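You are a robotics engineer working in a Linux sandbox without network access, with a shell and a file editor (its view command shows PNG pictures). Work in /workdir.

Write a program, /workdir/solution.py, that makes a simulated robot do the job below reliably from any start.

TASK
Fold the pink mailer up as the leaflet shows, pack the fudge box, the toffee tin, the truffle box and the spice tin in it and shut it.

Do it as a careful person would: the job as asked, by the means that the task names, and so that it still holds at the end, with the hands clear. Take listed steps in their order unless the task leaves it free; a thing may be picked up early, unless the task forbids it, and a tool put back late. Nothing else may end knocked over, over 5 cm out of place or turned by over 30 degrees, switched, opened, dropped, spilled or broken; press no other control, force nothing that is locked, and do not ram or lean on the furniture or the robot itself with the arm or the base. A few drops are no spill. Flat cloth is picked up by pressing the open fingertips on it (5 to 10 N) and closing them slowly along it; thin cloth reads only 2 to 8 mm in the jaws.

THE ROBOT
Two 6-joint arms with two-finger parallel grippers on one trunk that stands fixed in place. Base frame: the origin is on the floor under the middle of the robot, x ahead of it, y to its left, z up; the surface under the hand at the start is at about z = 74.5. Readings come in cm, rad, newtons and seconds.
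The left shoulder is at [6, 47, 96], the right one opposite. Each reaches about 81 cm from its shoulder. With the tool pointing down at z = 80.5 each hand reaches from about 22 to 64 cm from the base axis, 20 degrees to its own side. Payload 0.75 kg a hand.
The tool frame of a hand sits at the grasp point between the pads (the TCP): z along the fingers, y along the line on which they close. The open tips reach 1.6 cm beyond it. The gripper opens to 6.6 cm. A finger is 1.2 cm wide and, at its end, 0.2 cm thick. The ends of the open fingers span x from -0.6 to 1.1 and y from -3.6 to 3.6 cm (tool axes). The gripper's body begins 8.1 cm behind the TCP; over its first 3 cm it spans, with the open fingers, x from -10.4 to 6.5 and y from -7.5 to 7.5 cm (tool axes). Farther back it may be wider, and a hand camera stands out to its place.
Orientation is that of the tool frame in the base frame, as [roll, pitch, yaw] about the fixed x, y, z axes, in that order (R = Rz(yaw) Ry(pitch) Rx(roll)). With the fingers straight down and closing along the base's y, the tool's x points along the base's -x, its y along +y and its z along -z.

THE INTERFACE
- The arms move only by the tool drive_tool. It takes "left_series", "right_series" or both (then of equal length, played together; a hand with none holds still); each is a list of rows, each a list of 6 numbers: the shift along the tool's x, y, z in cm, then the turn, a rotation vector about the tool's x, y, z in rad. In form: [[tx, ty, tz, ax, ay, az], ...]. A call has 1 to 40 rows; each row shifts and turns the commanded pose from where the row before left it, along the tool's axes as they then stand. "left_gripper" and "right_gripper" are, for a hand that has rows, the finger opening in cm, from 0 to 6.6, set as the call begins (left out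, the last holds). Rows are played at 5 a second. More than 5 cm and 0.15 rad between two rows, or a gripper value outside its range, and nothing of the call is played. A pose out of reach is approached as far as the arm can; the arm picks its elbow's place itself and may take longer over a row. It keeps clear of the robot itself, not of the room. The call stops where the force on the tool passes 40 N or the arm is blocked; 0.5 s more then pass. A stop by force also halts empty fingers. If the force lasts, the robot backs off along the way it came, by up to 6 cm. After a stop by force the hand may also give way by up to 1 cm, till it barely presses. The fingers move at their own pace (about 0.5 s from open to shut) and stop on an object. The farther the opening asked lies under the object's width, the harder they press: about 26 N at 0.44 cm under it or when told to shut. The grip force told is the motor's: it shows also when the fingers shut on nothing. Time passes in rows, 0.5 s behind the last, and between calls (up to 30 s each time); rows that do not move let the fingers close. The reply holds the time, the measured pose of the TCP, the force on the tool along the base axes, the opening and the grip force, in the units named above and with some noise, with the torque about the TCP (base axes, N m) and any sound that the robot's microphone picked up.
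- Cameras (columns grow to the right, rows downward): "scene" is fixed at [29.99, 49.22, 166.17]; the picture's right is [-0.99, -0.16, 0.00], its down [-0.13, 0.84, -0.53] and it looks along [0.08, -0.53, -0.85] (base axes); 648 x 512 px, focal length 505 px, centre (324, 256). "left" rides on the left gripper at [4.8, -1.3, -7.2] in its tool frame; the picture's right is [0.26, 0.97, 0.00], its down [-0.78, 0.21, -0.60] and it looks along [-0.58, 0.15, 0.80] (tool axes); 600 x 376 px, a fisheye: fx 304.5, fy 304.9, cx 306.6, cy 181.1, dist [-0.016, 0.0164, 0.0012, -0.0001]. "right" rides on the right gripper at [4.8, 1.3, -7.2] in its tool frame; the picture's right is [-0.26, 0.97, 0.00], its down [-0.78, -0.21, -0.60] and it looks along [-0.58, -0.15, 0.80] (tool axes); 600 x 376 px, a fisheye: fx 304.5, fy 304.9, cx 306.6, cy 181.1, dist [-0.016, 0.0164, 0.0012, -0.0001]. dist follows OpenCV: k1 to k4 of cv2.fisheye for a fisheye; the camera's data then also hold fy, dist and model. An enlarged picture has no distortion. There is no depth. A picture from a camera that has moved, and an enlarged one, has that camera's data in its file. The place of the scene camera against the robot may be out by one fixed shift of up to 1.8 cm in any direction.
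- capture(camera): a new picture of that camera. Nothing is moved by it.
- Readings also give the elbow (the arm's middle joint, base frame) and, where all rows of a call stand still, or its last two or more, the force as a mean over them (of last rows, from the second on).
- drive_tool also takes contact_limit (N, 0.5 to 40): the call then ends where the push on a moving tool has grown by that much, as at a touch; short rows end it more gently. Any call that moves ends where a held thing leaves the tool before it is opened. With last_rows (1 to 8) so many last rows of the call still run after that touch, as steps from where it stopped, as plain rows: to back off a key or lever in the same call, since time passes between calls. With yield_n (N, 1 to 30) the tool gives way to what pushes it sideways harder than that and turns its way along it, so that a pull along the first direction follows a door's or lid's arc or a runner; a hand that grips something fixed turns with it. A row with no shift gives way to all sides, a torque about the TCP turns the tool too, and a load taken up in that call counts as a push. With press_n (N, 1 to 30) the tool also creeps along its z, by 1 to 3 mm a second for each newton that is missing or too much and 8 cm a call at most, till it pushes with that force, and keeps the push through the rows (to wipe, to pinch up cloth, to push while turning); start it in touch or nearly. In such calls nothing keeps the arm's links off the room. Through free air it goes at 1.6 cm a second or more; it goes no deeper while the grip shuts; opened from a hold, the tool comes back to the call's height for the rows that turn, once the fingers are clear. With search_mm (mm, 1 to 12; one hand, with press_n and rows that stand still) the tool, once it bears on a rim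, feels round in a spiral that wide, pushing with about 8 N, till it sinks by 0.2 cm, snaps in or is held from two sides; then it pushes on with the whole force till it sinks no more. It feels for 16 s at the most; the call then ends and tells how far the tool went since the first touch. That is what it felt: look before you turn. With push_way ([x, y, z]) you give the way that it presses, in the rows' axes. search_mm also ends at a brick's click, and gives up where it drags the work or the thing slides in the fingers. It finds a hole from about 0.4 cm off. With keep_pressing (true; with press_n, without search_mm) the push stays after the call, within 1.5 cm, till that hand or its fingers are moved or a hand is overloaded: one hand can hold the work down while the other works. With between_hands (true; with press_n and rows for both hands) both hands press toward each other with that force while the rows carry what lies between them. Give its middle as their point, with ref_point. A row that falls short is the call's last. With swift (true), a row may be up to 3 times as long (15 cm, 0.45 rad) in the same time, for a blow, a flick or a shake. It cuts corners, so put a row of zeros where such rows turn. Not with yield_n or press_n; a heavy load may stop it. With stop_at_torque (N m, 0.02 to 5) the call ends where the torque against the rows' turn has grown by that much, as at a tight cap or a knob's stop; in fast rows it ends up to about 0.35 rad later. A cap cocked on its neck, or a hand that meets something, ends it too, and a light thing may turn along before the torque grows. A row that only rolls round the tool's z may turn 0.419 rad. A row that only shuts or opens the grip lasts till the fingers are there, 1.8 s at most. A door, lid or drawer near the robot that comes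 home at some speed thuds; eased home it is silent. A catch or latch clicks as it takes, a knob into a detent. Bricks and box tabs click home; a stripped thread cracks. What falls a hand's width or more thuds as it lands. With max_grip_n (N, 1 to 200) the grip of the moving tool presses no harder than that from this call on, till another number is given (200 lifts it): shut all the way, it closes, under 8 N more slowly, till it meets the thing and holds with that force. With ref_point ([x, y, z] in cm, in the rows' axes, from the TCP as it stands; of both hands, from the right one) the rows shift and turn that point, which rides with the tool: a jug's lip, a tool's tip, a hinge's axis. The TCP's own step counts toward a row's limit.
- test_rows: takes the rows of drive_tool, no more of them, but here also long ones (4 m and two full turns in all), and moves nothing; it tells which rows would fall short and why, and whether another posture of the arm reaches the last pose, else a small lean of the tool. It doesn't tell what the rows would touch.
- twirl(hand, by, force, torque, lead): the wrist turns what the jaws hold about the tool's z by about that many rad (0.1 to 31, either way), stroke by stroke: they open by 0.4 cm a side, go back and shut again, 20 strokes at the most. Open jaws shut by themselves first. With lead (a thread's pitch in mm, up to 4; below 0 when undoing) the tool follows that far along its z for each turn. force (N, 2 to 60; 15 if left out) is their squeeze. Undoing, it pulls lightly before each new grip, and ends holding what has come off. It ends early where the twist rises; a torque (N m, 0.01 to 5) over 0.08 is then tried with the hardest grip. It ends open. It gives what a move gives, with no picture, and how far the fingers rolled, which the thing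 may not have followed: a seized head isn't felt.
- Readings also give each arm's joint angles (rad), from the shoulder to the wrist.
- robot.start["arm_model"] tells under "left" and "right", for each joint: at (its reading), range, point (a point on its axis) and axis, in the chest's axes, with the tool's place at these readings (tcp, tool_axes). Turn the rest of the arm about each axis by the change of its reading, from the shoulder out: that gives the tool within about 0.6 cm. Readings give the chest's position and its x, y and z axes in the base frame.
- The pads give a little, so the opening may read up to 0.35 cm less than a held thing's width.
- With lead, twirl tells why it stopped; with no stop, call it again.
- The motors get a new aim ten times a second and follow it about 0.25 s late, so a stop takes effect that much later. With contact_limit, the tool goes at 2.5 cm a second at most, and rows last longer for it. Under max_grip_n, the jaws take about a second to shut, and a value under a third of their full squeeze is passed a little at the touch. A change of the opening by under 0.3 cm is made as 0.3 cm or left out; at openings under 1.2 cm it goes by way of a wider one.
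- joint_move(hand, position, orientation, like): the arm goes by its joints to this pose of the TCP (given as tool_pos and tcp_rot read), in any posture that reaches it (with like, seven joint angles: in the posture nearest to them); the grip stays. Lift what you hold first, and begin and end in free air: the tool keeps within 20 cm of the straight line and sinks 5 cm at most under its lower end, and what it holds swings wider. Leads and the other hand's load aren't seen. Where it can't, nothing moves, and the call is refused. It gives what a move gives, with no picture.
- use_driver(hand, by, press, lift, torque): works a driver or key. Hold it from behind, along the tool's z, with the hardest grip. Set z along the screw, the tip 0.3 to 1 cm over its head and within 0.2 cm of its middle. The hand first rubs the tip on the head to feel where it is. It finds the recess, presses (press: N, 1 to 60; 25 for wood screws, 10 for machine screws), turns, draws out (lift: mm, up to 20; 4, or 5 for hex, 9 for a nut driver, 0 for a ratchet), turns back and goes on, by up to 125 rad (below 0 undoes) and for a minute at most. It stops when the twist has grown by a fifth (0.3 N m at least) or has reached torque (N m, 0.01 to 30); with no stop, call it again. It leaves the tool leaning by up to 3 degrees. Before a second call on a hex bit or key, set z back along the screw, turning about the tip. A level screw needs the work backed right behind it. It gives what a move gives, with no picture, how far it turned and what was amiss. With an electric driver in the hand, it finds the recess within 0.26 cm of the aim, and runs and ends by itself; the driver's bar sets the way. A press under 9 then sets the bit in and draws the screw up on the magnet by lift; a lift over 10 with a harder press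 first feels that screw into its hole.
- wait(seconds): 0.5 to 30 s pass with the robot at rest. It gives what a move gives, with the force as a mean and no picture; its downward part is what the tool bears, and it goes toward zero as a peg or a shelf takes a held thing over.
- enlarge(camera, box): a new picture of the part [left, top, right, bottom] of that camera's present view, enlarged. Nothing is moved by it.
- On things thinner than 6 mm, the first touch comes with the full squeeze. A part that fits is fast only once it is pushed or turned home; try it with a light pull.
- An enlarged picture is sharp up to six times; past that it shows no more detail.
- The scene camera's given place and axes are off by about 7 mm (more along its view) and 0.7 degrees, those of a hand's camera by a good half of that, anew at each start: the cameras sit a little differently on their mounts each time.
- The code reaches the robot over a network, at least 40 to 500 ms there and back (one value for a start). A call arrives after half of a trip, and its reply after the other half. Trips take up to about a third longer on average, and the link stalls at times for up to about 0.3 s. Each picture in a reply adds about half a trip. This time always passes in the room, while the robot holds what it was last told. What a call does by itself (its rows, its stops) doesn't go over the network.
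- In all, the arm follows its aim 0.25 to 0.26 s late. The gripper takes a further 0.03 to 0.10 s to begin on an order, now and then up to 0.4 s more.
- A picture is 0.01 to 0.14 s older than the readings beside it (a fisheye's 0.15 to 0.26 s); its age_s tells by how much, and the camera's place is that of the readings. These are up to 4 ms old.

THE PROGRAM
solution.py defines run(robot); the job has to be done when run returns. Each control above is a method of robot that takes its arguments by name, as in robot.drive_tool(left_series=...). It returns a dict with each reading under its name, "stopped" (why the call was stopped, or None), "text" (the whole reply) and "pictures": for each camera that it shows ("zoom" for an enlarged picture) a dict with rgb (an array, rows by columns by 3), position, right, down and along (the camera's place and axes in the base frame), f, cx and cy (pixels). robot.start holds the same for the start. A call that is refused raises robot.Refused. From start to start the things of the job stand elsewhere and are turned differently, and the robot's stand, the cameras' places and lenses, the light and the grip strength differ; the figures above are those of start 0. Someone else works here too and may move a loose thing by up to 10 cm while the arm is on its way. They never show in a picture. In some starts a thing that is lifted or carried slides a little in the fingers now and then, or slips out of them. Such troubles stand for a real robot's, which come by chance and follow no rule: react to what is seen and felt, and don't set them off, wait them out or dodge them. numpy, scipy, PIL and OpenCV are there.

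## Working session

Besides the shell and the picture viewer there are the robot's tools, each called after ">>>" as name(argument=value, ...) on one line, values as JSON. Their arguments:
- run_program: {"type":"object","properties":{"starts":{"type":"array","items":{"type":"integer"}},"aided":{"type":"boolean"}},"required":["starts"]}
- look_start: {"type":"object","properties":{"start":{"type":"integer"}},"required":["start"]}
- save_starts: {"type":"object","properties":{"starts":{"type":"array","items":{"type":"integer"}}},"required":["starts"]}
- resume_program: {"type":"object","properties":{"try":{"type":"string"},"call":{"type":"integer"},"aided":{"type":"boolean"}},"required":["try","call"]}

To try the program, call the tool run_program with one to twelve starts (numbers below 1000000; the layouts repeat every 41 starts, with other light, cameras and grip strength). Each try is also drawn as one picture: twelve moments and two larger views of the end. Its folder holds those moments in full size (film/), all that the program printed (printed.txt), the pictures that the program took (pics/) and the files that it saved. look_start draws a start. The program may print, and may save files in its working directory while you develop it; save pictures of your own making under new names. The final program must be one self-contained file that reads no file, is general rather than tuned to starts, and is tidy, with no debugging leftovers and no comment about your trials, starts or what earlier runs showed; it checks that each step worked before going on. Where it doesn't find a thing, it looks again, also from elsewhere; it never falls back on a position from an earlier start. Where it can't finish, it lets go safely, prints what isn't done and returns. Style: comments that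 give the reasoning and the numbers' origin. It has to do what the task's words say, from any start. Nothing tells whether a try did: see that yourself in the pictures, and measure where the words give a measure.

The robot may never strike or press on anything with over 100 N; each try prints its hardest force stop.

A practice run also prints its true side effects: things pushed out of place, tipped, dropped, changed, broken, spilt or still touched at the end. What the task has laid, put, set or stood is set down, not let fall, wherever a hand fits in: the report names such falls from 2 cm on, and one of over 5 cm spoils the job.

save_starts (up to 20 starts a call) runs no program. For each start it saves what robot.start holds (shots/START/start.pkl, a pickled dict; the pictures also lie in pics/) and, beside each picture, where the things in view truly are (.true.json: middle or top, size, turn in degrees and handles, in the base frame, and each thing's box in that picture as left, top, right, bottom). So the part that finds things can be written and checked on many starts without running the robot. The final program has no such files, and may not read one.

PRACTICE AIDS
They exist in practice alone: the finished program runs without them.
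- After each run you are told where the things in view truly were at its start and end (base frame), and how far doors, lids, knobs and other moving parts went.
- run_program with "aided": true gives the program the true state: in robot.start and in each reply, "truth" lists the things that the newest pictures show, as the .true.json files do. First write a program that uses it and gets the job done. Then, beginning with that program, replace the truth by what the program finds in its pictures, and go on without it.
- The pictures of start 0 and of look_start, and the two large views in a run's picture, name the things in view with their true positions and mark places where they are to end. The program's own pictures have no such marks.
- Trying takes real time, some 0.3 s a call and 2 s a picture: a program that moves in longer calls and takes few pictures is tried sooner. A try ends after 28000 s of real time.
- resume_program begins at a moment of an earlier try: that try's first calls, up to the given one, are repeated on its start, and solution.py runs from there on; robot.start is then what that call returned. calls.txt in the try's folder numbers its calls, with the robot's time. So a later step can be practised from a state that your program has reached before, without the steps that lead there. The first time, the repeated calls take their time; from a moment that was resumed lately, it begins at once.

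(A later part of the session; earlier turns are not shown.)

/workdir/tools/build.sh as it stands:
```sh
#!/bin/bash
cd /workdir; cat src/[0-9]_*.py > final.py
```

```bash
cd /workdir && ls && wc -l src/*.py && cat tools/stub.sh && cat dev/wrap.py
```

```text
__pycache__
dev
final.py
pics
runs
shots
solution.py
src
start0
tools
   366 src/1_geometry.py
   259 src/2_vision.py
   111 src/3_items.py
   351 src/4_motion.py
   164 src/5_look.py
   466 src/6_fold.py
   225 src/7_close.py
  1942 total
#!/bin/bash
# usage: stub.sh "config kwargs"
cd /workdir; tools/build.sh
cat > solution.py <<EOF
import sys; sys.path.insert(0,'/workdir/dev')
for m in ('final','wrap'): sys.modules.pop(m,None)
from wrap import *
def run(robot): main(robot,$1)
EOF
"""development wrapper: logging, truth, resume, dry runs"""
import sys,os,re,pickle,time,traceback,importlib.util,shutil,numpy as np,cv2
sys.path.insert(0,'/workdir')
import final as F
from final import X,Y,Z,Mailer
np.set_printoptions(precision=1,suppress=True,linewidth=200)
LONG={'outer wall':'outer','wall top':'top','inner wall':'inner','lid wing':'wing','front wall':'front','back wall':'back','tuck flap':'flap'}
def cname(n):
    n=n[12:]
    if n in LONG or n=='lid': return LONG.get(n,n)
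    s,_,r=n.partition(' '); return s+' '+LONG.get(r,r)
AB={n:(n[0].upper()+{'outer':'O','top':'T','inner':'I','back ear':'B','front ear':'F','wing':'W'}[n.split(' ',1)[1]] if ' ' in n else n) for n in F.CREASES}
def true_mailer(truth,base,since=-1):
    ang=dict(base.angles); pose=base.vector()[:3]; seen=set(); old=set(); tilt=0
    for t in truth:
        if t['name']=='pink mailer': pose=[*t['centre'][:2],base.yaw+(t['yaw']+90-base.yaw+180)%360-180]; seen.add('pose'); tilt=t.get('tilt',0)
        elif 'now' in t and cname(t['name']) in ang: ang[cname(t['name'])]=t['now']; (seen if t.get('n',0)>=since else old).add(cname(t['name']))
    m=Mailer(*pose,ang); m.seen=seen; m.old=old; m.tilt=tilt; return m
def fmt(m,ref=None,by=2.5):
    s=f"[{m.origin[0]:.1f},{m.origin[1]:.1f},{m.yaw:.0f}{' TILT%d'%m.tilt if getattr(m,'tilt',0) else ''}] "
    return s+' '.join(f"{AB[n]}={a:.0f}{'' if n in getattr(m,'seen',[n]) else '~' if n in getattr(m,'old',[]) else '?'}" for n,a in m.angles.items() if (abs(a)>2 if ref is None else abs(a-ref.angles[n])>by))
class Proxy:
    def __init__(s,robot):
        s.r=robot; s.start=robot.start; s.Refused=getattr(robot,'Refused',None); s.n=0; s.known={}; s.last={'clock':robot.start['clock']}; s.note(robot.start)
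    def note(s,r):
        for t in r.get('truth') or []: s.known[t['name']]=dict(t,n=s.n)
    @property
    def truth(s): return list(s.known.values())
    def __getattr__(s,name):
        def call(**k):
            r=getattr(s.r,name)(**k); s.n+=1; s.last={'clock':r.get('clock',s.last['clock'])}; s.note(r)
            if name not in('capture','enlarge'):
                s.F={h:np.array(r[h+'_wrist_force']) for h in('left','right') if h+'_wrist_force' in r}
                for h,sd in(('left',1),('right',-1)):
                    if h+'_joint angles' in r and r[h+'_joint angles'][5]<0: print('   FLIPPED',s.n,h)
                extra=[l for l in r['text'].split('\n') if l and not re.match(r'(stops so far|clock|left_|right_|chest|left joints|right joints)',l)]
                if extra: print('   NOTE',s.n,*[x[:70 if 'out of reach' not in x else 0]+(x[:10]+x[60:220] if 'out of reach' in x else '') for x in extra if 'force on the tool passed' not in x])
            return r
        return call
class Dev(F.Job):
    ZOOM=True; NOPEEK={'turn_to','withdraw','recover'}; PEEK=(); SPLIT=(); MAXTRY={}; FORCES=False; CAM=None; TRUTH=False; DRY=False; STOP=None; LOOKS=999; VERBOSE=False; ITEMS_TRUE=True
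    def save(s):
        if not s.DRY: pickle.dump((s.robot.n,{k:v for k,v in s.__dict__.items() if k not in('robot','whys')},s.robot.last,s.robot.known),open(f"/workdir/dev/st/{s.robot.last['clock']}_{os.getpid()}.pkl",'wb'))
    def log(s,kind,**k):
        if not s.DRY: pickle.dump(k,open(f'{kind}{s.robot.n:03d}.pkl','wb'))
    def view(s,arm):
        if s.DRY: return F.Camera(arm,arm.measured)
        v=super().view(arm); v.args=dict(arm=pickle.dumps(arm),other=pickle.dumps(s.other(arm)),pic={'rgb':cv2.imencode('.png',v.rgb)[1]}); s.recent=getattr(s,'recent',[])[-13:]+[v.args]; return v
    def calibrate(s):
        if s.DRY: s.mailer=s.robot.r.mailer; s.room.note_leaflet(s.mailer); return
        super().calibrate(); s.log('cal',views=s.recent,truth=s.robot.start.get('truth')); s.recent=[]
        print('calibrated',s.robot.n,s.robot.last['clock'],s.mailer.vector()[:3],fmt(true_mailer(s.robot.start.get('truth') or [],s.mailer)))
        for a in s.arms: print('  ',np.degrees(a.errors[:6]),a.errors[6:9],'lag',(a.lag*1e3).astype(int).tolist())
    def anchor(s,arm):
        if s.DRY: return
        b=(arm.measured-arm.commanded)*1e3; super().anchor(arm); print('   anchor',arm.name,b.astype(int),((arm.measured-arm.commanded)*1e3).astype(int))
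    def true_items(s,items):
        T=s.robot.known
        for i in items:
            t=T[i.name]; i.top=np.array(t['centre'])+Z*i.size[2]/2; i.yaw=t['yaw']
    def scan(s,items):
        if s.DRY: return s.true_items(items)
        s.recent=[]
        try: super().scan(items)
        finally: s.log('survey',views=s.recent,truth=s.robot.truth)
        if s.robot.truth: print('scan',len(s.recent),*[i.top[:2]-s.robot.known[i.name]['centre'][:2] for i in items if i.name in s.robot.known])
    def find_item(s,item):
        if s.DRY: return s.true_items([item])
        s.recent=[]; b=item.top.copy()
        try: super().find_item(item)
        finally: s.log('item',views=s.recent,truth=s.robot.truth,name=item.name)
        print(f' found {item.name} {len(s.recent)}',item.top-b,item.name in s.robot.known and item.top[:2]-s.robot.known[item.name]['centre'][:2],end=' ')
    def pick(s,arm,item):
        if s.DRY: s.attempt=1; s.view=lambda arm:None; O=F.Overview; F.Overview=lambda *a:type('o',(),{'find':lambda *a:(0,0,0)})()
        s.recent=[]; b=item.top.copy()
        try: super().pick(arm,item)
        finally:
            if s.DRY: F.Overview=O; del s.view
            else: s.log('hover',views=s.recent,truth=s.robot.truth,name=item.name); print('hover',item.top[:2]-b[:2],arm.opening,end=' ')
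    def zoom(s,P,rad):
        c=s.scene; q=(P-c['position'])@np.c_[c['right'],c['down'],c['along']]; x,y=np.array([c['cx'],c['cy']])+c['f']*q[:2]/q[2]; w=rad*c['f']/q[2]
        s.robot.enlarge(camera='scene',box=[int(v) for v in(max(0,x-1.26*w),max(0,y-w),min(648,x+1.26*w),min(512,y+w))])
    def interpret(s,views,errors):
        if s.DRY:
            s.mailer=s.mailer.folded(s.hopes); return F.Sighting(s.mailer,1,np.zeros(3))
        t0=time.process_time(); S=super().interpret(views,errors); m=S.mailer; s.dt=time.process_time()-t0
        T=true_mailer(s.robot.truth,m,s.free_since)
        s.log('look',views=[v.args for v in views],before=s.mailer,hopes=s.hopes,errors=errors,truth=T,raw=s.robot.truth,items=pickle.dumps(s.room))
        tail=f"| {S.found:.2f}"+''.join(f' ±{AB[n]}{d:.0f}' for n,d in zip(F.CREASES,S.doubts[3:]) if d>3.5 and not n.endswith(('top','inner')))
        if not s.robot.truth: print(f" {s.robot.n} t{s.robot.last['clock']:.0f}",fmt(m,s.mailer),tail); return S
        for n in T.old:
            if n in s.hopes or abs(m.angles[n]-T.angles[n])<9 or abs(m.angles[n]-s.mailer.angles[n])<6: T.angles[n]=m.angles[n]
        bad=' '.join(f"{AB[n]}={a:.0f}/{T.angles[n]:.0f}" for n,a in m.angles.items() if abs(a-T.angles[n])>(9 if n.endswith(('top','inner')) else 5)); d=m.vector()[:3]-T.vector()[:3]
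        print(f" {s.robot.n} t{s.robot.last['clock']:.0f}",fmt(T,s.mailer,5),tail,d if (np.abs(d)>(.45,.45,2)).any() else '',bad and 'VIS '+bad)
        if not s.TRUTH or not(bad or (np.abs(d)>(.7,.7,3)).any()): return S
        return F.Sighting(F.refine(views,T,errors,np.r_[.3,.3,1,[.5 if n in T.seen else 5 for n in F.CREASES]],(5,3,3)).mailer,1,np.zeros(3))
    def look(s,holder=None):
        s.free_since=s.robot.n; super().look(holder); s.recent=[]
        if holder is None:
            s.save(); Dev.LOOKS-=1
            if Dev.LOOKS<=0: raise SystemExit
    def plan(s,*a,**k):
        p=super().plan(*a,**k); s.costs=getattr(s,'costs',[])+[f'{p.arm.name[0]}{p.cost:.1f}']
        s.whys=getattr(s,'whys',[])[-6:]+[(p.stroke,(p,a[2],k.get('bare',4),k.get('beside')))]
        return p
    def approach(s,strokes,park=False):
        for st,why in getattr(s,'whys',[]):
            if s.VERBOSE and why[0].cost>s.VERBOSE and any(st is x for x in strokes.values()): s.explain(*why)
        super().approach(strokes,park)
    def begin(s,plan):
        if plan.cost>20:
            for st,why in s.whys:
                if why[0].cost>15: s.explain(*why)
        super().begin(plan)
    def explain(s,p,shapes,bare,beside):
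        st=p.stroke; arm=p.arm; q=F.joints_for(arm.side,*s.mailer.tool_pose(st.points,st.axes,st.tips)); o=s.other(arm); R=[]
        oq=F.joints_for(o.side,*p.holder.pose(s.mailer,0)) if p.holder else beside if beside is not None else F.joints_for(o.side,*s.parking(o)); ob,orr=F.arm_balls(o.side,oq[None],0)
        for i in range(len(q)):
            c,r=F.arm_balls(arm.side,q[i:i+1],st.grips[i]); own=np.r_[F.hand_balls(arm.side,st.grips[i])[:,:3],np.full((6,3),99)]
            card=s.mailer.folded(shapes[min(i,len(shapes)-1)]).gap(c)[0]+9*(np.linalg.norm(own-st.tips[i],axis=1)<bare)-r; fx=s.fixed_gap(arm,q[i:i+1],c)[0]-r; m=np.minimum(q[i]-F.JOINT_LOW,F.JOINT_HIGH-q[i])
            R.append((card.min(),card.argmin(),fx.min(),fx.argmin(),12*m.min(),m.argmin()+1,F.ball_gap(c,r,ob[0],orr)[0],0))
        R=np.array(R); print('    ?',arm.name,*[f'{n} {R[:,j].min():.1f}@{R[:,j].argmin()}/{R[R[:,j].argmin(),j+1]:.0f}' for n,j in(('card',0),('fixed',2),('joint',4),('other',6))],p.holder and f'hold {p.holder.points[0]} {s.rate(o,[p.holder],shapes,2.2,2)[0]}')
    def until(s,done,move,failure,tries=5):
        def logged():
            s.costs=[]
            if s.attempt>=s.MAXTRY.get(s.stage,99): print('ABORT'); raise SystemExit
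            s.ops=[]
            try: move()
            except F.Setback:
                if s.DRY: print('   at',[f.name for f in traceback.extract_tb(sys.exc_info()[2])][1:]); 
                raise
            finally: print(s.ops[0] if s.ops else move.__name__,s.attempt,*s.costs,end=': ')
        super().until(done,logged,failure,tries)
    def play(s,paths,*a,**k):
        r=super().play(paths,*a,**k); stack=[f.name for f in traceback.extract_stack()]
        if not s.DRY and 'travel' not in stack and stack.count('play')==1 and any(n in stack for n in s.PEEK) and not(s.NOPEEK&set(stack)): s.peek(stack[-2],paths)
        return r
    def follow(s,strokes,*a,**k):
        stack=[f.name for f in traceback.extract_stack()]
        if s.DRY or not any(n in stack for n in s.SPLIT) or 'begin' in stack or 'lift_edge' in stack: return super().follow(strokes,*a,**k)
        n=len(next(iter(strokes.values())).points)
        for i in range(1,n): super().follow({arm:st[i-1:i+1] for arm,st in strokes.items()},*a,**k)
    def peek(s,tag,arms,rad=14):
        c=s.scene; P=s.mailer.to_base((0,0,4)); q=(P-c['position'])@np.c_[c['right'],c['down'],c['along']]; x,y=np.array([c['cx'],c['cy']])+c['f']*q[:2]/q[2]; w=rad*c['f']/q[2]
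        if not s.CAM: pass
        elif s.CAM=='scene': s.robot.enlarge(camera='scene',box=[int(v) for v in(max(0,x-1.26*w),max(0,y-w),min(648,x+1.26*w),min(512,y+w))])
        else:
            a=list(arms)[-1]; s.robot.enlarge(camera=a.name,box=[110,70,500,314]) if s.CAM=='hand' else s.robot.capture(camera=a.name)
        T=true_mailer([t for t in s.robot.truth if t['n']>=s.robot.n-1],s.mailer)
        print('    ',s.robot.n,tag,*[f"{a.name[0]}{s.mailer.axes.T@(a.pose()[0]+a.pose()[1]@F.tip()-s.mailer.origin)}g{a.opening:.1f}" for a in arms],fmt(T,s.mailer),*[f'{a.name[0]}F{s.robot.F[a.name].round()} lag{((a.measured-a.commanded)*1e3).astype(int)}' for a in arms if s.FORCES])
def named(n):
    def op(s,*a,**k):
        s.ops=getattr(s,'ops',[])+[n]; return getattr(F.Job,n)(s,*a,**k)
    setattr(Dev,n,op)
for n in 'pry tilt drag bend_front_plan fold_ear curl_side swing_side turn lock_at_slab lock_second_side pack_item fold_wings fold_flap lead_wings_in tuck_flap press_lid'.split(): named(n)
def fix(job):
    for a in getattr(job,'arms',job):
        a.__dict__.setdefault('adrift',False)
        if not hasattr(a,'lens'):
            c=pickle.load(open('/workdir/shots/5/start.pkl','rb'))['pictures'][a.name]; a.lens={'size':(376,600),**{k:c[k] for k in('f','fy','cx','cy','dist')}}
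def main(robot,cls=None,then=None,**config):
    cls=cls or Dev
    for k,v in config.items(): setattr(Dev,k,v)
    p=Proxy(robot)
    if robot.start['clock']>0:
        D='/workdir/dev/st/'; C=[pickle.load(open(D+f,'rb')) for f in os.listdir(D) if abs(robot.start['clock']-float(f.split('_')[0]))<3]
        dist=lambda c:sum(np.abs(c[1][h].measured-F.joints_for(sd,np.array(robot.start[h+'_tool_pos']),F.Rotation.from_euler('xyz',robot.start[h+'_tcp_rot']).as_matrix())).sum() for h,sd in(('left',1),('right',-1)))+.01*abs(c[2]['clock']-robot.start['clock'])
        c=min(C,key=dist); job=cls.__new__(cls); job.__dict__.update(c[1]); job.robot=p; p.n=c[0]; job.room.__dict__.setdefault('in_hand',None); job.__dict__.setdefault('caution',0.); [i.__dict__.setdefault('tint',j.tint) for i,j in zip(job.room.items,F.items_to_pack())]; fix(job); p.known={**(c[3] if len(c)>3 else {}),**{k:dict(v,n=p.n) for k,v in p.known.items()}}; print('resumed',c[0],round(dist(c),3),job.stage,fmt(job.mailer))
    else: job=cls(p); job.stage='calibrate'; job.scene={k:v for k,v in robot.start['pictures']['scene'].items() if k!='rgb'}
    if not Dev.DRY: shutil.copy('/workdir/final.py','final_used.txt')
    S=F.Job.STAGES
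    try:
        if then: return then(job)
        for stage in S[S.index(job.stage):]:
            job.stage=stage
            if stage!='calibrate': job.save()
            if stage==Dev.STOP: break
            getattr(job,stage)()
        print('END',p.n,p.last['clock'])
    except SystemExit: pass
    except (F.GiveUp,F.Setback) as e: print('GAVE UP',e); job.recover()
    return job
```

```bash
cd /workdir && cat src/6_fold.py
```

```text
# ----------------------------------------------------------------------------------- folding

# A crease springs back to about half of the angle that it was bent to, so each is bent well past
# its place. Way points are given for the left side and mirrored.
FLOOR_SPOTS = np.array([(1, -3), (3, -3), (3, -7), (-3.5, -7)])
AT_SLAB = SLAB_FACE + HALF_DEPTH + CARD / 2             # x of the mailer when its back wall lies against the slab
SHOULDER_DOWN, SHOULDER_PLAY = np.eye(6)[1], 0.045      # rad between the aims at which it sinks and rises
PRY_HOVER, PRY_HEIGHT = np.array([1.1, 0.7]), 3.2       # beside an edge and above the table, clear of the hand's error
# Tilt, lean along the edge and swivel of the hand in the two goes of a pry.
PRY_STYLES = (((20, 15, 12), (40, 15, 15)), ((13, 20, 25), (33, 10, 10)), ((13, 10, 10), (25, 20, 15)))


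def scoop(out, tilt, along, finger):
    """Axes of an open hand whose given finger lies toward out and lowest, leaning along the edge too."""
    level = np.c_[finger * np.cross(Z, out), finger * out, -Z]
    return rot(out, -along) @ rot(np.cross(Z, out), tilt) @ level


def from_front(tilt, lean_about_u=0):
    """Closing along v and leaning toward the front wall, the camera's bracket away from the lid."""
    return rot(X, -lean_about_u) @ rot(Y, -tilt) @ DOWN @ rot(Z, 180)


def chain_of(side, angles):
    return {on_side(side, part): angle for part, angle in zip(('outer', 'top', 'inner'), angles)}


class Folder(Eyes):
    """The moves that make a tray of the flat blank."""

    place = None

    def angle(self, part, side=0):
        return self.mailer.angles[on_side(side, part) if side else part]

    def point(self, panel, angles, point):
        return card_point(panel, {**self.mailer.angles, **angles}, point)

    def until(self, done, move, failure, tries=5):
        """Makes the move and looks, till it is seen to be done."""
        self.caution = 0.0
        for attempt in range(tries):
            if done():
                return
            self.attempt = attempt
            try:
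                move()
            except Setback as setback:
                print('Trying again:', setback)
                self.recover()
            self.look()
        if not done():
            raise GiveUp(failure)

    def recover(self):
        """Opens the fingers off whatever they pinch and draws the hands back."""
        for arm in self.arms:
            arm.load_radius = 0.0
            try:
                self.play({arm: arm.q[None]}, {arm: arm.opening + 1.5}, max_grip_n=200)
                self.withdraw([arm], back=5, up=1)
            except Setback:
                pass

    def either_hand(self, planner):
        """The better of the two hands' plans; the hands take turns at being favoured."""
        return min((planner(arm) for arm in self.arms),
                   key=lambda plan: plan.cost + 0.3 * (plan.arm is self.arms[self.attempt // 2 % 2]) * (self.attempt > 1))

    def release(self, plan):
        if plan.holder is not None:
            self.withdraw([self.other(plan.arm)], up=3)

    def perform(self, plan, step):
        self.begin(plan)
        self.follow({plan.arm: plan.stroke}, step)
        self.release(plan)

    # Getting under the flat card.

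    def pry_plan(self, arm, u, v, shape, spots):
        """Two goes at an edge: the first leaves it a little off the table, so that the second, with the
        finger laid flatter, slides under it."""
        edge, out, strokes = np.array([u, v * arm.side, 0]), arm.side * Y, []
        points = edge + [1.5 * out + 3 * Z, PRY_HOVER @ (out, Z), PRY_HEIGHT * Z - 1.6 * out]
        for (i, styles), finger, way in itertools.product(enumerate(PRY_STYLES), (1, -1), (1, -1)):
            axes = [rot(Z, way * swivel) @ scoop(out, tilt, way * along, finger) for tilt, along, swivel in styles]
            corners = [tip(finger, grip) - 0.5 * np.sign(each[2, 0]) * X for each in axes for grip in (OPEN, OPEN, 3.6)]
            strokes.append(Stroke([*points, *points], np.repeat(axes, 3, 0), corners, OPEN,
                                  cost=0.2 * ((i - self.attempt) % len(PRY_STYLES))))
        return self.plan(arm, strokes, [{}, {}, shape] * 2, pressers(arm.side, spots), bare=7.2, sink=1.3)

    def pry(self, plan, span):
        self.begin(plan)
        self.lift_edge(plan.arm, plan.stroke[:2], span, PRY_HEIGHT)
        self.approach({plan.arm: plan.stroke[3:]})
        self.lift_edge(plan.arm, plan.stroke[3:5], span, PRY_HEIGHT - 1)
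        self.release(plan)

    def lift_edge(self, arm, stroke, span, height):
        """Lifts a flat panel, span from its crease, by friction on its cut edge.

        The lower corner of one finger is set on the table and closed against the edge with a weak grip,
        which keeps the push even while the hand rises along the edge's arc. The table's pressure is dosed
        with the shoulder joint alone, since friction hides such small forces from the readings.
        """
        out = self.mailer.axes @ (arm.side * Y)

        def corner(q):
            """How far the finger's corner is beside the edge and above the table."""
            position, axes = pose_of(arm.side, q)
            return np.array([out, Z]) @ (position + axes @ stroke.tips[0] - self.mailer.to_base(stroke.points[1])) + PRY_HOVER

        self.follow({arm: stroke}, 1)
        lead = arm.commanded - arm.measured
        slack, sinking = lead[1], (corner(arm.q) - corner(arm.q + 1e-3 * SHOULDER_DOWN))[1] / 1e-3
        touch = np.outer(np.linspace(0.25, 1, 4), SHOULDER_DOWN) * (corner(arm.q)[1] + 0.55) / sinking
        self.play({arm: arm.commanded + arm.errors[:6] + touch}, raw=True)
        position, axes = arm.pose()
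        inward = np.linspace(arm.q, joints_for(arm.side, position - max(corner(arm.q)[0] - 0.3, 0) * out, axes), 4)
        self.play({arm: inward + lead + 0.002 * SHOULDER_DOWN}, {arm: 1.6}, hold=3, raw=True, max_grip_n=4.5)
        lead = (arm.commanded - arm.measured) * (1 - SHOULDER_DOWN)
        self.play({arm: [arm.q + lead + (slack + 0.004) * SHOULDER_DOWN]}, hold=0, raw=True)
        lead = (arm.commanded - arm.measured) * (1 - SHOULDER_DOWN) + (slack - SHOULDER_PLAY) * SHOULDER_DOWN
        (position, axes), rise = arm.pose(), np.linspace(0, height, int(height / 0.35) + 1)[:, None]
        arc = joints_for(arm.side, position + 1.15 * rise * Z - (span - np.sqrt(span ** 2 - rise ** 2)) * out, axes)
        self.play({arm: np.r_[[arm.q + 0.015 * SHOULDER_DOWN], arc] + lead}, hold=0, raw=True)
        position, axes = arm.pose()
        self.play({arm: arm.line([(position + 1.5 * (out + Z), axes)], 1)}, {arm: OPEN}, hold=0, max_grip_n=200)

    def tilt_plan(self, arm, part, u, root, course, spots):
        """Pinches a raised wing or ear at u and swings the stiffer panel that carries it off the table.

        course gives rows of the creases' angles, each with the share of its bend that the part then keeps.
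        """
        side, panel, strokes = arm.side, on_side(arm.side, part), []
        index, course = NAMES.index(panel), [({}, 1), *course]
        entry = np.array([self.point(panel, {panel: self.angle(panel) - 15}, (u, side * (root + out), -0.8)) for out in (8.5, 7.4, 3.5)])
        entry[:, 2] = np.maximum(entry[:, 2], (2.5, 0.45, 0.45))
        for bend in (45, 53, 61):
            shapes = [{**angles, panel: share * bend} for angles, share in course]
            frames = [panel_frames({**self.mailer.angles, **shape})[0] for shape in shapes]
            held = [self.point(panel, shape, (u, side * (root + 2.3), CARD / 2)) for shape in shapes]
            swings = [np.degrees(rotvec(frame[PARENT[index]] @ frames[0][PARENT[index]].T)[1]) for frame in frames]
            for swivel, slip in itertools.product(range(-40, 41, 10), (0, 0.3, 0.6)):       # the pads can turn on the card
                axes = [frames[0][PARENT[index]] @ lean(side, 44) @ rot(Y, swivel)] * 3
                axes += [frame[index] @ lean(side, 89) @ rot(Y, swivel - slip * swing) for frame, swing in zip(frames, swings)]
                strokes.append(Stroke([*entry, *held], axes, [tip(side, 4.5)] * 3 + [tip()] * len(held), [4.5] * 3 + [0] * len(held),
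                                      cost=0.01 * (abs(swivel) + bend - 45 + slip * np.abs(swings).max())))
        return self.plan(arm, strokes, [{}] * 3 + shapes, pressers(side, spots), bare=6)

    def tilt(self, plan):
        self.begin(plan)
        self.follow({plan.arm: plan.stroke[:4]}, 0.8, hold=2)
        if plan.arm.opening < 0.08:
            raise Setback('the card is not between the fingers')
        self.follow({plan.arm: plan.stroke[3:]})
        self.let_go([plan.arm], 3.5, back=6)
        self.release(plan)

    def lift_by(self, part, u, root, rim, course, pry_spots, tilt_spots, rests):
        """The next move toward getting a panel off the table by one of its two wings or ears, which reach
        from root to rim. rests are the angles at which its creases and, last, that part then stay."""
        def is_raised(arm):
            return self.point(on_side(arm.side, part), {}, (u, rim * arm.side, 0))[2] > 0.7

        def planner(arm):
            tilting = self.tilt_plan(arm, part, u, root, course, tilt_spots)
            if is_raised(arm):
                return tilting._replace(cost=tilting.cost - 0.1 * self.angle(part, arm.side))
            prying = self.pry_plan(arm, u, rim, {on_side(arm.side, part): 40}, pry_spots)
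            return prying._replace(cost=prying.cost + tilting.cost + 1)

        plan = self.either_hand(planner)
        if is_raised(plan.arm):
            self.hopes = {**rests[0], on_side(plan.arm.side, part): rests[1]}
            self.tilt(plan)
        else:
            self.hopes = {on_side(plan.arm.side, part): 22}
            self.pry(plan, rim - root)

    def lift_lid(self):
        """On the way the wing is straightened and the lid bent back a little, out of the side walls' way."""
        course = [({'back': max(back, self.angle('back')), 'lid': lid}, share) for back, lid, share in
                  ((20, 0, 1), (40, 0, 0.8), (62, 0, 0.4), (85, 0, 0), (105, 0, -0.3), (128, -5, -0.5), (90, -22, -0.5), (62, -8, -0.15))]
        self.lift_by('wing', 17.8, 8.15, 13.05, course, [(17.6, v) for v in (3, 0, -3, -6)] + [(14, -3)],
                     [(3, -3), (-3.5, -7), (3, -12), (2, -17.5)], ({'back': 48, 'lid': -5}, -5))

    def raise_back_wall(self):
        self.until(lambda: self.angle('back') > 35 and max(self.angle('wing', 1), self.angle('wing', -1)) < 9,
                   self.lift_lid, 'the lid does not stay up', 10)

    # Front wall and ears.

    def working_place(self):
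        """Far enough from the slab for a hand at the front wall, square to the robot and clear of the boards."""
        start, ends = self.mailer.vector()[:3], np.array([(u, v * side, 0.5) for u, v in ((-6, 21.5), (0, 23.5), (6, 21.5)) for side in (1, -1)])

        def cost(place):
            way = [self.room.gap(Mailer(*pose).to_base(ends)).min() for pose in np.linspace(start, place, 5)[1:]]
            return crowding(way[-1] - 1) + crowding(min(way)) + np.abs(place - (36.5, 0, 0)) @ (0.05, 0.02, 0.04)

        return min(np.array(list(itertools.product((36.5, 38), range(-12, 9, 2), range(-10, 11, 5)))), key=cost)

    def drag(self, place):
        """Both hands press on the flat side walls and slide the mailer."""
        spots = {arm: self.descent(Stroke([(1, 17.5 * arm.side, CARD)], self.mailer.axes.T @ DOWN), 10) for arm in self.arms}
        self.approach(spots)
        self.follow(spots, 0.8)
        start = self.mailer.vector()[:3]
        pull = 3 * unit(np.r_[(place - start)[:2], 1e-6]) - 10 * Z
        self.play({arm: loaded(arm.side, self.carried(arm, spot, place, 0.8, 2.3), pull, tip()) for arm, spot in spots.items()})
        self.mailer = Mailer(*place, self.mailer.angles)
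        self.withdraw(self.arms, up=3)

    def carried(self, arm, stroke, place, step=1.0, turn=5.0):
        """Rows in which the hand keeps the stroke's last pose on the mailer while that goes to place."""
        start = self.mailer.vector()[:3]
        count = int(max(np.linalg.norm((place - start)[:2]) / step, abs(place[2] - start[2]) / turn)) + 2
        poses = [stroke.pose(Mailer(*pose), -1) for pose in np.linspace(start, place, count)]
        return joints_for(arm.side, *(np.array(part) for part in zip(*poses)))

    def settle(self):
        self.place = self.working_place()
        self.until(lambda: self.is_settled(1), lambda: self.drag(self.place), 'the mailer does not slide to its working place')

    def is_settled(self, leeway):
        return (np.abs(self.mailer.vector()[:3] - self.place - (0.7 * leeway, 0, 0)) < leeway * np.array((2, 3, 6))).all()

    def settled(self, move):
        """The move, unless the pushes so far have shifted the mailer so that it has to be slid back first."""
        return lambda: move() if self.is_settled(1.5) else self.drag(self.place)

    def bend_front_plan(self, arm):
        """One open finger hooks under the front wall's edge and pushes the wall over."""
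        front, v = self.angle('front'), 2.8 * arm.side
        below = min(1.7, self.point('front', {}, (-11.48, v, 0))[2] - 0.4)

        def under(angle):
            return self.point('front', {'front': angle}, (-11.48, v, 0)) + (0.22 * below + 0.25, 0, -0.97 * below)

        swings = [front] + [swing for swing in range(25, 122, 12) if swing > front + 5]
        points = [under(front) + (-1.3, 0, 2), under(front) - 1.2 * X]
        points += [under(swing) if swing < 77 else self.point('front', {'front': swing}, (-9.9, v, 0)) for swing in swings]
        points += [self.point('front', {'front': swing}, (-9.9, v, -0.8)) for swing in (95, 70, 50)] + [(-10.3, v, 8)]
        shapes = [{'front': swing} for swing in (front, front, *swings, 95, 70, 56, 56)]
        strokes = [Stroke(points, scoop(-X, tilt, along, finger), tip(finger, OPEN), OPEN, cost=0.1 * (tilt < 10))
                   for finger in (1, -1) for along in range(-30, 31, 10) for tilt in (13, 7)]
        return self.plan(arm, strokes, shapes, pressers(arm.side, [(3, 0), (3, -3), (3, -7)]), bare=7.2)

    def lift_front(self):
        if self.angle('front') > 9:
            self.hopes = {'front': 56}
            self.perform(self.either_hand(self.bend_front_plan), 1.1)
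        else:
            self.lift_by('front ear', -8.4, 9.0, 14.23, [({'front': front}, 1) for front in (15, 31, 46, 23)],
                         FLOOR_SPOTS, FLOOR_SPOTS, ({'front': 14}, 22))

    def raise_front_wall(self):
        self.until(lambda: self.angle('front') > 40, self.settled(self.lift_front), 'the front wall does not stay up', 10)

    def fold_ear(self, arm, part):
        """The shut fingers come behind an ear and push it round till it lies against its wall."""
        side, ear, sense = arm.side, on_side(arm.side, part), 1 if part == 'back ear' else -1
        now = self.mailer.angles[ear]
        # Angle, height on the wall, distance from the ear's crease, distance behind it.
        table = [(now, 3.2, 8, 2), (now, 3.2, 4, 1.6)]
        table += [(swing, np.interp(swing, (20, 100), (3, 1.7)), np.interp(swing, (60, 110), (3.8, 4.3)), 0.2)
                  for swing in np.linspace(now + 5, 170, 9)]
        table += [(swing, 2, 4.3, 0.2) for swing in (130, 100, 70)] + [(60, 4, 8, 1.5)]
        points = [self.point(ear, {ear: swing}, (sense * (HALF_DEPTH + up), side * (9 + out), -behind)) for swing, up, out, behind in table]
        shapes = [{ear: max(row[0], 85) if i > 10 else row[0]} for i, row in enumerate(table)]
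        strokes = [Stroke(points, [lean(side, tilt, 90 + sense * np.interp(row[0], (30, 150), (first, then)), roll) for row in table])
                   for tilt in (52, 40, 30) for first in (0, 15) for then in (0, -20, -40) for roll in (0, 90, -90)]
        self.hopes = {ear: 85, part.split()[0]: self.angle(part.split()[0])}
        self.perform(self.plan(arm, strokes, shapes, pressers(side, [(0, -3), (0, -7), (2, -13)])), 1.2)

    def fold_ears(self):
        for arm, part in itertools.product(self.arms, ('back ear', 'front ear')):
            self.until(lambda: self.angle(part, arm.side) > 68, self.settled(lambda: self.fold_ear(arm, part)),
                       'an ear does not stay folded', 7)

    # Side walls.

    def side_plan(self, arm, u, table, holders, angles=()):
        """The shut fingers' way behind a side wall; table has their v and w and the three creases."""
        points = np.c_[np.full(len(table), u), np.array(table)[:, :2] * (arm.side, 1)]
        strokes = [Stroke(points, lean(arm.side, tilt, bearing, roll), cost=0.01 * abs(tilt - 44))
                   for tilt in (37, 44, 51) for bearing in (60, 75, 90) for roll in (0, 180)]
        return self.plan(arm, strokes, [{**dict(angles), **chain_of(arm.side, row[2:])} for row in table], holders, bare=6)

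    def curl_side(self, arm):
        """Curls up the rim of a flat side wall. To let the fingers under it, the other hand rocks the tray
        on its back crease by 18 degrees."""
        holder = self.other(arm)
        holds = [Stroke([(-HALF_DEPTH, 0, 2.1)], lean(holder.side, tilt, 90, roll), cost=0.004 * tilt) for tilt in (5, 15, 25) for roll in (90, -90)]
        plan = self.side_plan(arm, -1.5, [(24, 2.5, 0, 0, 0), (23, 0.5, 0, 0, 0), (20.3, 0.5, 4, 8, 3), (19, 1.9, 5, 12, 8), (17.5, 4, 5, 25, 20),
                                          (14.7, 6.3, 8, 50, 36), (18, 4.5, 5, 28, 20), (23, 5, 5, 28, 20)], holds, {'front': 90})
        point, axes = plan.holder.points[0], plan.holder.axes[0]
        rock = Stroke([point, point + (0.1, 0, 1.8), point + (0.55, 0, 3.5)], axes)
        self.hopes = {'front': self.angle('front'), **chain_of(arm.side, (5, 27, 19))}
        self.grasp(holder, self.front_grasp(0, axes))
        self.approach({arm: plan.stroke})
        self.follow({holder: rock})
        self.follow({arm: plan.stroke[:3]}, 0.8)
        self.follow({holder: rock[::-1]}, hold=0)
        self.push([holder], -7 * Z, hold=0)
        self.follow({arm: plan.stroke[2:]}, 1)
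        self.let_go([holder], OPEN)

    def swing_side(self, arm):
        """Bends a side wall in over the floor, pushing below its curled rim, which would only roll up. It has to
        stay steep: once front and back wall stand, the ears pin a flat wall down, whereas a steep one pushes them in."""
        arc = [(15.1, 1.35, 20), (13.9, 2.8, 33), (12.1, 4.15, 58), (9.3, 4.85, 92), (6.4, 3.8, 128), (10, 4.5, 85), (13.5, 4, 53), (20, 5, 53)]
        table = [(*row, 27, 19) for row in [(23.5, 2.5, 5), (19, 0.7, 5), (16.3, 0.5, 10), *arc]]
        self.hopes = chain_of(arm.side, (55, 27, 19))
        self.perform(self.side_plan(arm, 0, table, pressers(arm.side, [(0, -3), (0, -6), (-3, -3), (3, -3)])), 1.1)

    def lift_side(self, arm):
        if sum(self.angle(part, arm.side) for part in ('outer', 'top', 'inner')) < 33:
            self.curl_side(arm)
        else:
            self.swing_side(arm)

    def raise_sides(self):
        for arm in self.arms:
            self.until(lambda: self.angle('outer', arm.side) > 38, lambda: self.lift_side(arm), 'a side wall does not come up', 7)

    def front_grasp(self, v, axes):
        """The stroke that takes the front wall between the fingers and stands it upright."""
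        u = min(self.point('front', {}, (-11.5, v, 0))[0] + 2, -HALF_DEPTH)
        w = 3.4 if any(item.packed for item in self.room.items) else 2.1
        return Stroke([(u, v, w) - 6.5 * axes[:, 2], (u, v, w), (-HALF_DEPTH, v, w)], axes, grips=(OPEN, OPEN, 0))

    @staticmethod
    def pinch(point, axes, opening):
        return Stroke([point - 6 * axes[:, 2], point, point], axes, grips=(opening, opening, 0))

    def grasp(self, arm, stroke):
        self.approach({arm: stroke}, park=True)
        self.follow({arm: stroke[:2]}, 1.5)
        self.follow({arm: stroke[1:]}, 0.6, hold=3)
        if not 0.08 < arm.opening < 1.6:
            raise Setback('the wall is not between the fingers')

    def carry(self, arm, stroke, place):
        self.play({arm: self.carried(arm, stroke, place)})
        self.mailer = Mailer(*place, self.mailer.angles)

    def carry_margin(self, arm, stroke, place):
        rows = self.carried(arm, stroke, place)
        return joint_margin(rows).min() if np.abs(np.diff(rows, axis=0)).max() < 1 else -1

    def nearest_turn(self, yaw):
        return self.mailer.yaw + (yaw - self.mailer.yaw + 180) % 360 - 180

    def turn(self, x, yaw):
        """Slides the mailer by its front wall to x on the middle line, turned to yaw."""
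        near = self.nearest_turn(yaw)
        options = [(arm, self.front_grasp(v, lean(1, 0, 90, roll)), np.array([x, 0, goal]))
                   for arm in self.arms for v in (-4, 4) for roll in (90, -90) for goal in (near - 360, near, near + 360)
                   if abs(goal - self.mailer.yaw) < 230]
        arm, stroke, place = max(options, key=lambda option: self.carry_margin(*option))
        self.hopes = {'front': self.angle('front')}
        self.grasp(arm, stroke)
        self.carry(arm, stroke, place)
        self.let_go([arm], OPEN)

    def turn_to(self, x, yaw, within):
        self.until(lambda: (np.abs(self.mailer.vector()[:3] - (x, 0, self.nearest_turn(yaw))) < within).all(),
                   lambda: self.turn(x, yaw), 'the mailer cannot be turned')

    def is_locked(self, side):
        """An outer wall whose tabs are not in their slots springs far back."""
        return self.angle('outer', side) > 80 and self.angle('top', side) + self.angle('inner', side) > 165

    def roll_in(self, arm, side, midway):
        """Raises a side wall, rolls its inner half over the ears and brings the tabs into their slots.

        The hand comes tilted and open, so that one finger folds the inner wall while the other keeps the outer
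        one upright. The tabs only reach the slots if the narrow top bends by 75 degrees or more, which it does
        not of itself: so the hand first wedges itself onto the top, and at last slides down the walls in a weak grip.
        """
        # The outer fingertip's v and w, tilt, opening, push inward and downward, and the three creases.
        table = np.array([
            (22, 3.8, 45, 5.2, 0, 0, 53, 27, 19), (16.2, 4, 45, 5.2, 1, 0, 55, 27, 19), (13.2, 4.5, 45, 5.2, 2, 0, 80, 27, 19),
            (11.5, 4.5, 45, 5.2, 2, 0, 90, 35, 20), (9.5, 3.9, 45, 5.2, 3, 0, 90, 50, 25), (9.5, 3.2, 45, 4.3, 3, 2, 90, 60, 35),
            (9.5, 2.1, 45, 3.4, 3, 11, 90, 90, 45), (9.5, 2.7, 22, 3.4, 2, 0, 90, 85, 50), (9.5, 2.7, 0, 3.4, 2, 0, 90, 85, 60),
            (9.05, 2.6, 0, 0, 0, 0, 90, 80, 100), (9.05, 1, 0, 0, 0, 13, 90, 88, 92)])
        v, w, tilts, grips, inward, downward = table[:, :6].T
        strokes = [Stroke(np.c_[1.6 + 0 * v, side * v, w],
                          [from_front(np.interp(tilt, (10, 32), (last, first)), side * tilt) for tilt in tilts],
                          [tip(-side, grip) for grip in grips], grips, np.c_[0 * v, -side * inward, -downward], 0.01 * abs(last - first))
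                   for first in (0, 7, 14, 21, 28) for last in (21, 28, 35)]
        stroke = self.plan(arm, strokes, [chain_of(side, row[6:]) for row in table], bare=9.5, beside=self.other(arm).q).stroke
        self.hopes = chain_of(side, (90, 85, 95))
        self.approach({arm: stroke})
        self.follow({arm: stroke[:3]}, 1)
        midway()
        self.follow({arm: stroke[2:9]}, 1)
        self.follow({arm: stroke[8:10]}, 0.35, hold=3, max_grip_n=9)
        self.follow({arm: stroke[9:]}, 0.3)
        self.set_grip([arm], 0, hold=3, max_grip_n=200)
        self.let_go([arm], 4, back=8)

    def seat(self, arm, side):
        """Presses the rolled wall's top down, so that the tabs sit fully in their slots."""
        spots = [Stroke([(-2.5, 8.5 * side, 6.4)], rot(Y, -tilt) @ DOWN @ rot(Z, roll), cost=0.01 * abs(tilt - 22))
                 for tilt in (12, 22, 32) for roll in (90, -90, 180)]
        descent = self.descent(self.plan(arm, spots, [{}], bare=3.5, beside=self.other(arm).q).stroke, 18)
        self.hopes = chain_of(side, (90, 91, 89))
        self.approach({arm: descent})
        self.follow({arm: descent}, 0.8, hold=2)
        self.withdraw([arm], up=3)

    def lock_side(self, holder, side, midway=lambda: None):
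        self.look(holder)
        self.roll_in(self.other(holder), side, midway)
        self.look(holder)
        if self.angle('outer', side) > 80 and self.angle('top', side) + self.angle('inner', side) > 150:
            self.seat(self.other(holder), side)

    def back_against_slab(self):
        position, axes = pose_of(1, self.left.goal)
        hold = Stroke([(position - self.mailer.origin) @ self.mailer.axes], self.mailer.axes.T @ axes, tips=0)
        self.carry(self.left, hold, np.array([AT_SLAB, self.mailer.origin[1], self.nearest_turn(180)]))
        self.mailer = self.mailer.folded({'back': 90})
        for _ in range(2):
            self.push([self.left], -10 * X - 4 * Z, hold=2)

    def lock_at_slab(self):
        """Front and back wall must both stand upright while the first side is rolled in, and only one hand
        is free to hold: so it pinches the front wall and backs the back wall against the slab, the last
        bit of the way only when the side wall has passed the edge of the lid's wing."""
        self.turn_to(35, 180, (4, 4, 20))
        near, clear = (np.array([x, 0, self.nearest_turn(180)]) for x in (AT_SLAB + 1.4, 33))
        stroke = self.front_grasp(-5.5, lean(-1, 15, 90, -90))
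        self.hopes = {'front': 90}
        self.grasp(self.left, stroke)
        try:
            self.carry(self.left, stroke, near)
            self.hopes = {'front': 90, 'back': 79}
            self.mailer = self.mailer.folded(self.hopes)
            self.lock_side(self.left, 1, self.back_against_slab)
        except Setback:
            self.let_go([self.right], self.right.opening + 2)
            raise
        finally:        # at the slab it overhangs the table's edge, so it is never let go there
            self.travel({self.right: self.parking(self.right)})
            self.carry(self.left, stroke, clear)
            self.mailer = self.mailer.folded({'front': 53, 'back': 47})     # unless the side wall holds them up
            self.hopes = {**chain_of(1, (90, 90, 90)), 'front': 85, 'back': 85}
        self.let_go([self.left], OPEN)

    def lock_second_side(self):
        """The finished wall keeps front and back upright now, and is a handle for the other hand."""
        self.turn_to(33, 180, (2.5, 4, 12))
        self.grasp(self.right, self.pinch((-1.5, 9, 3.4), from_front(25), 4))
        self.push([self.right], -6 * Z)
        self.lock_side(self.right, -1)
        self.let_go([self.right], 4)

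    def lock_sides(self):
        self.until(lambda: self.is_locked(1), self.lock_at_slab, 'the first side wall does not lock')
        self.until(lambda: self.is_locked(-1), self.lock_second_side, 'the second side wall does not lock')
```

```bash
cd /workdir && tools/stub.sh "VERBOSE=3,TRUTH=True,PEEK=('roll_in',),SPLIT=('roll_in',),CAM='scene',MAXTRY={'lock_sides':2,'raise_sides':4,'fold_ears':3,'raise_front_wall':7,'raise_back_wall':6,'shut':7,'pack':3}" && cat solution.py && free -m && df -h /workdir | tail -1
```

```text
import sys; sys.path.insert(0,'/workdir/dev')
for m in ('final','wrap'): sys.modules.pop(m,None)
from wrap import *
def run(robot): main(robot,VERBOSE=3,TRUTH=True,PEEK=('roll_in',),SPLIT=('roll_in',),CAM='scene',MAXTRY={'lock_sides':2,'raise_sides':4,'fold_ears':3,'raise_front_wall':7,'raise_back_wall':6,'shut':7,'pack':3})
               total        used        free      shared  buff/cache   available
Mem:            3984         259        3810          13          76        3725
Swap:              0           0           0
/dev/vda        252G  4.8G   77G   6% /
```

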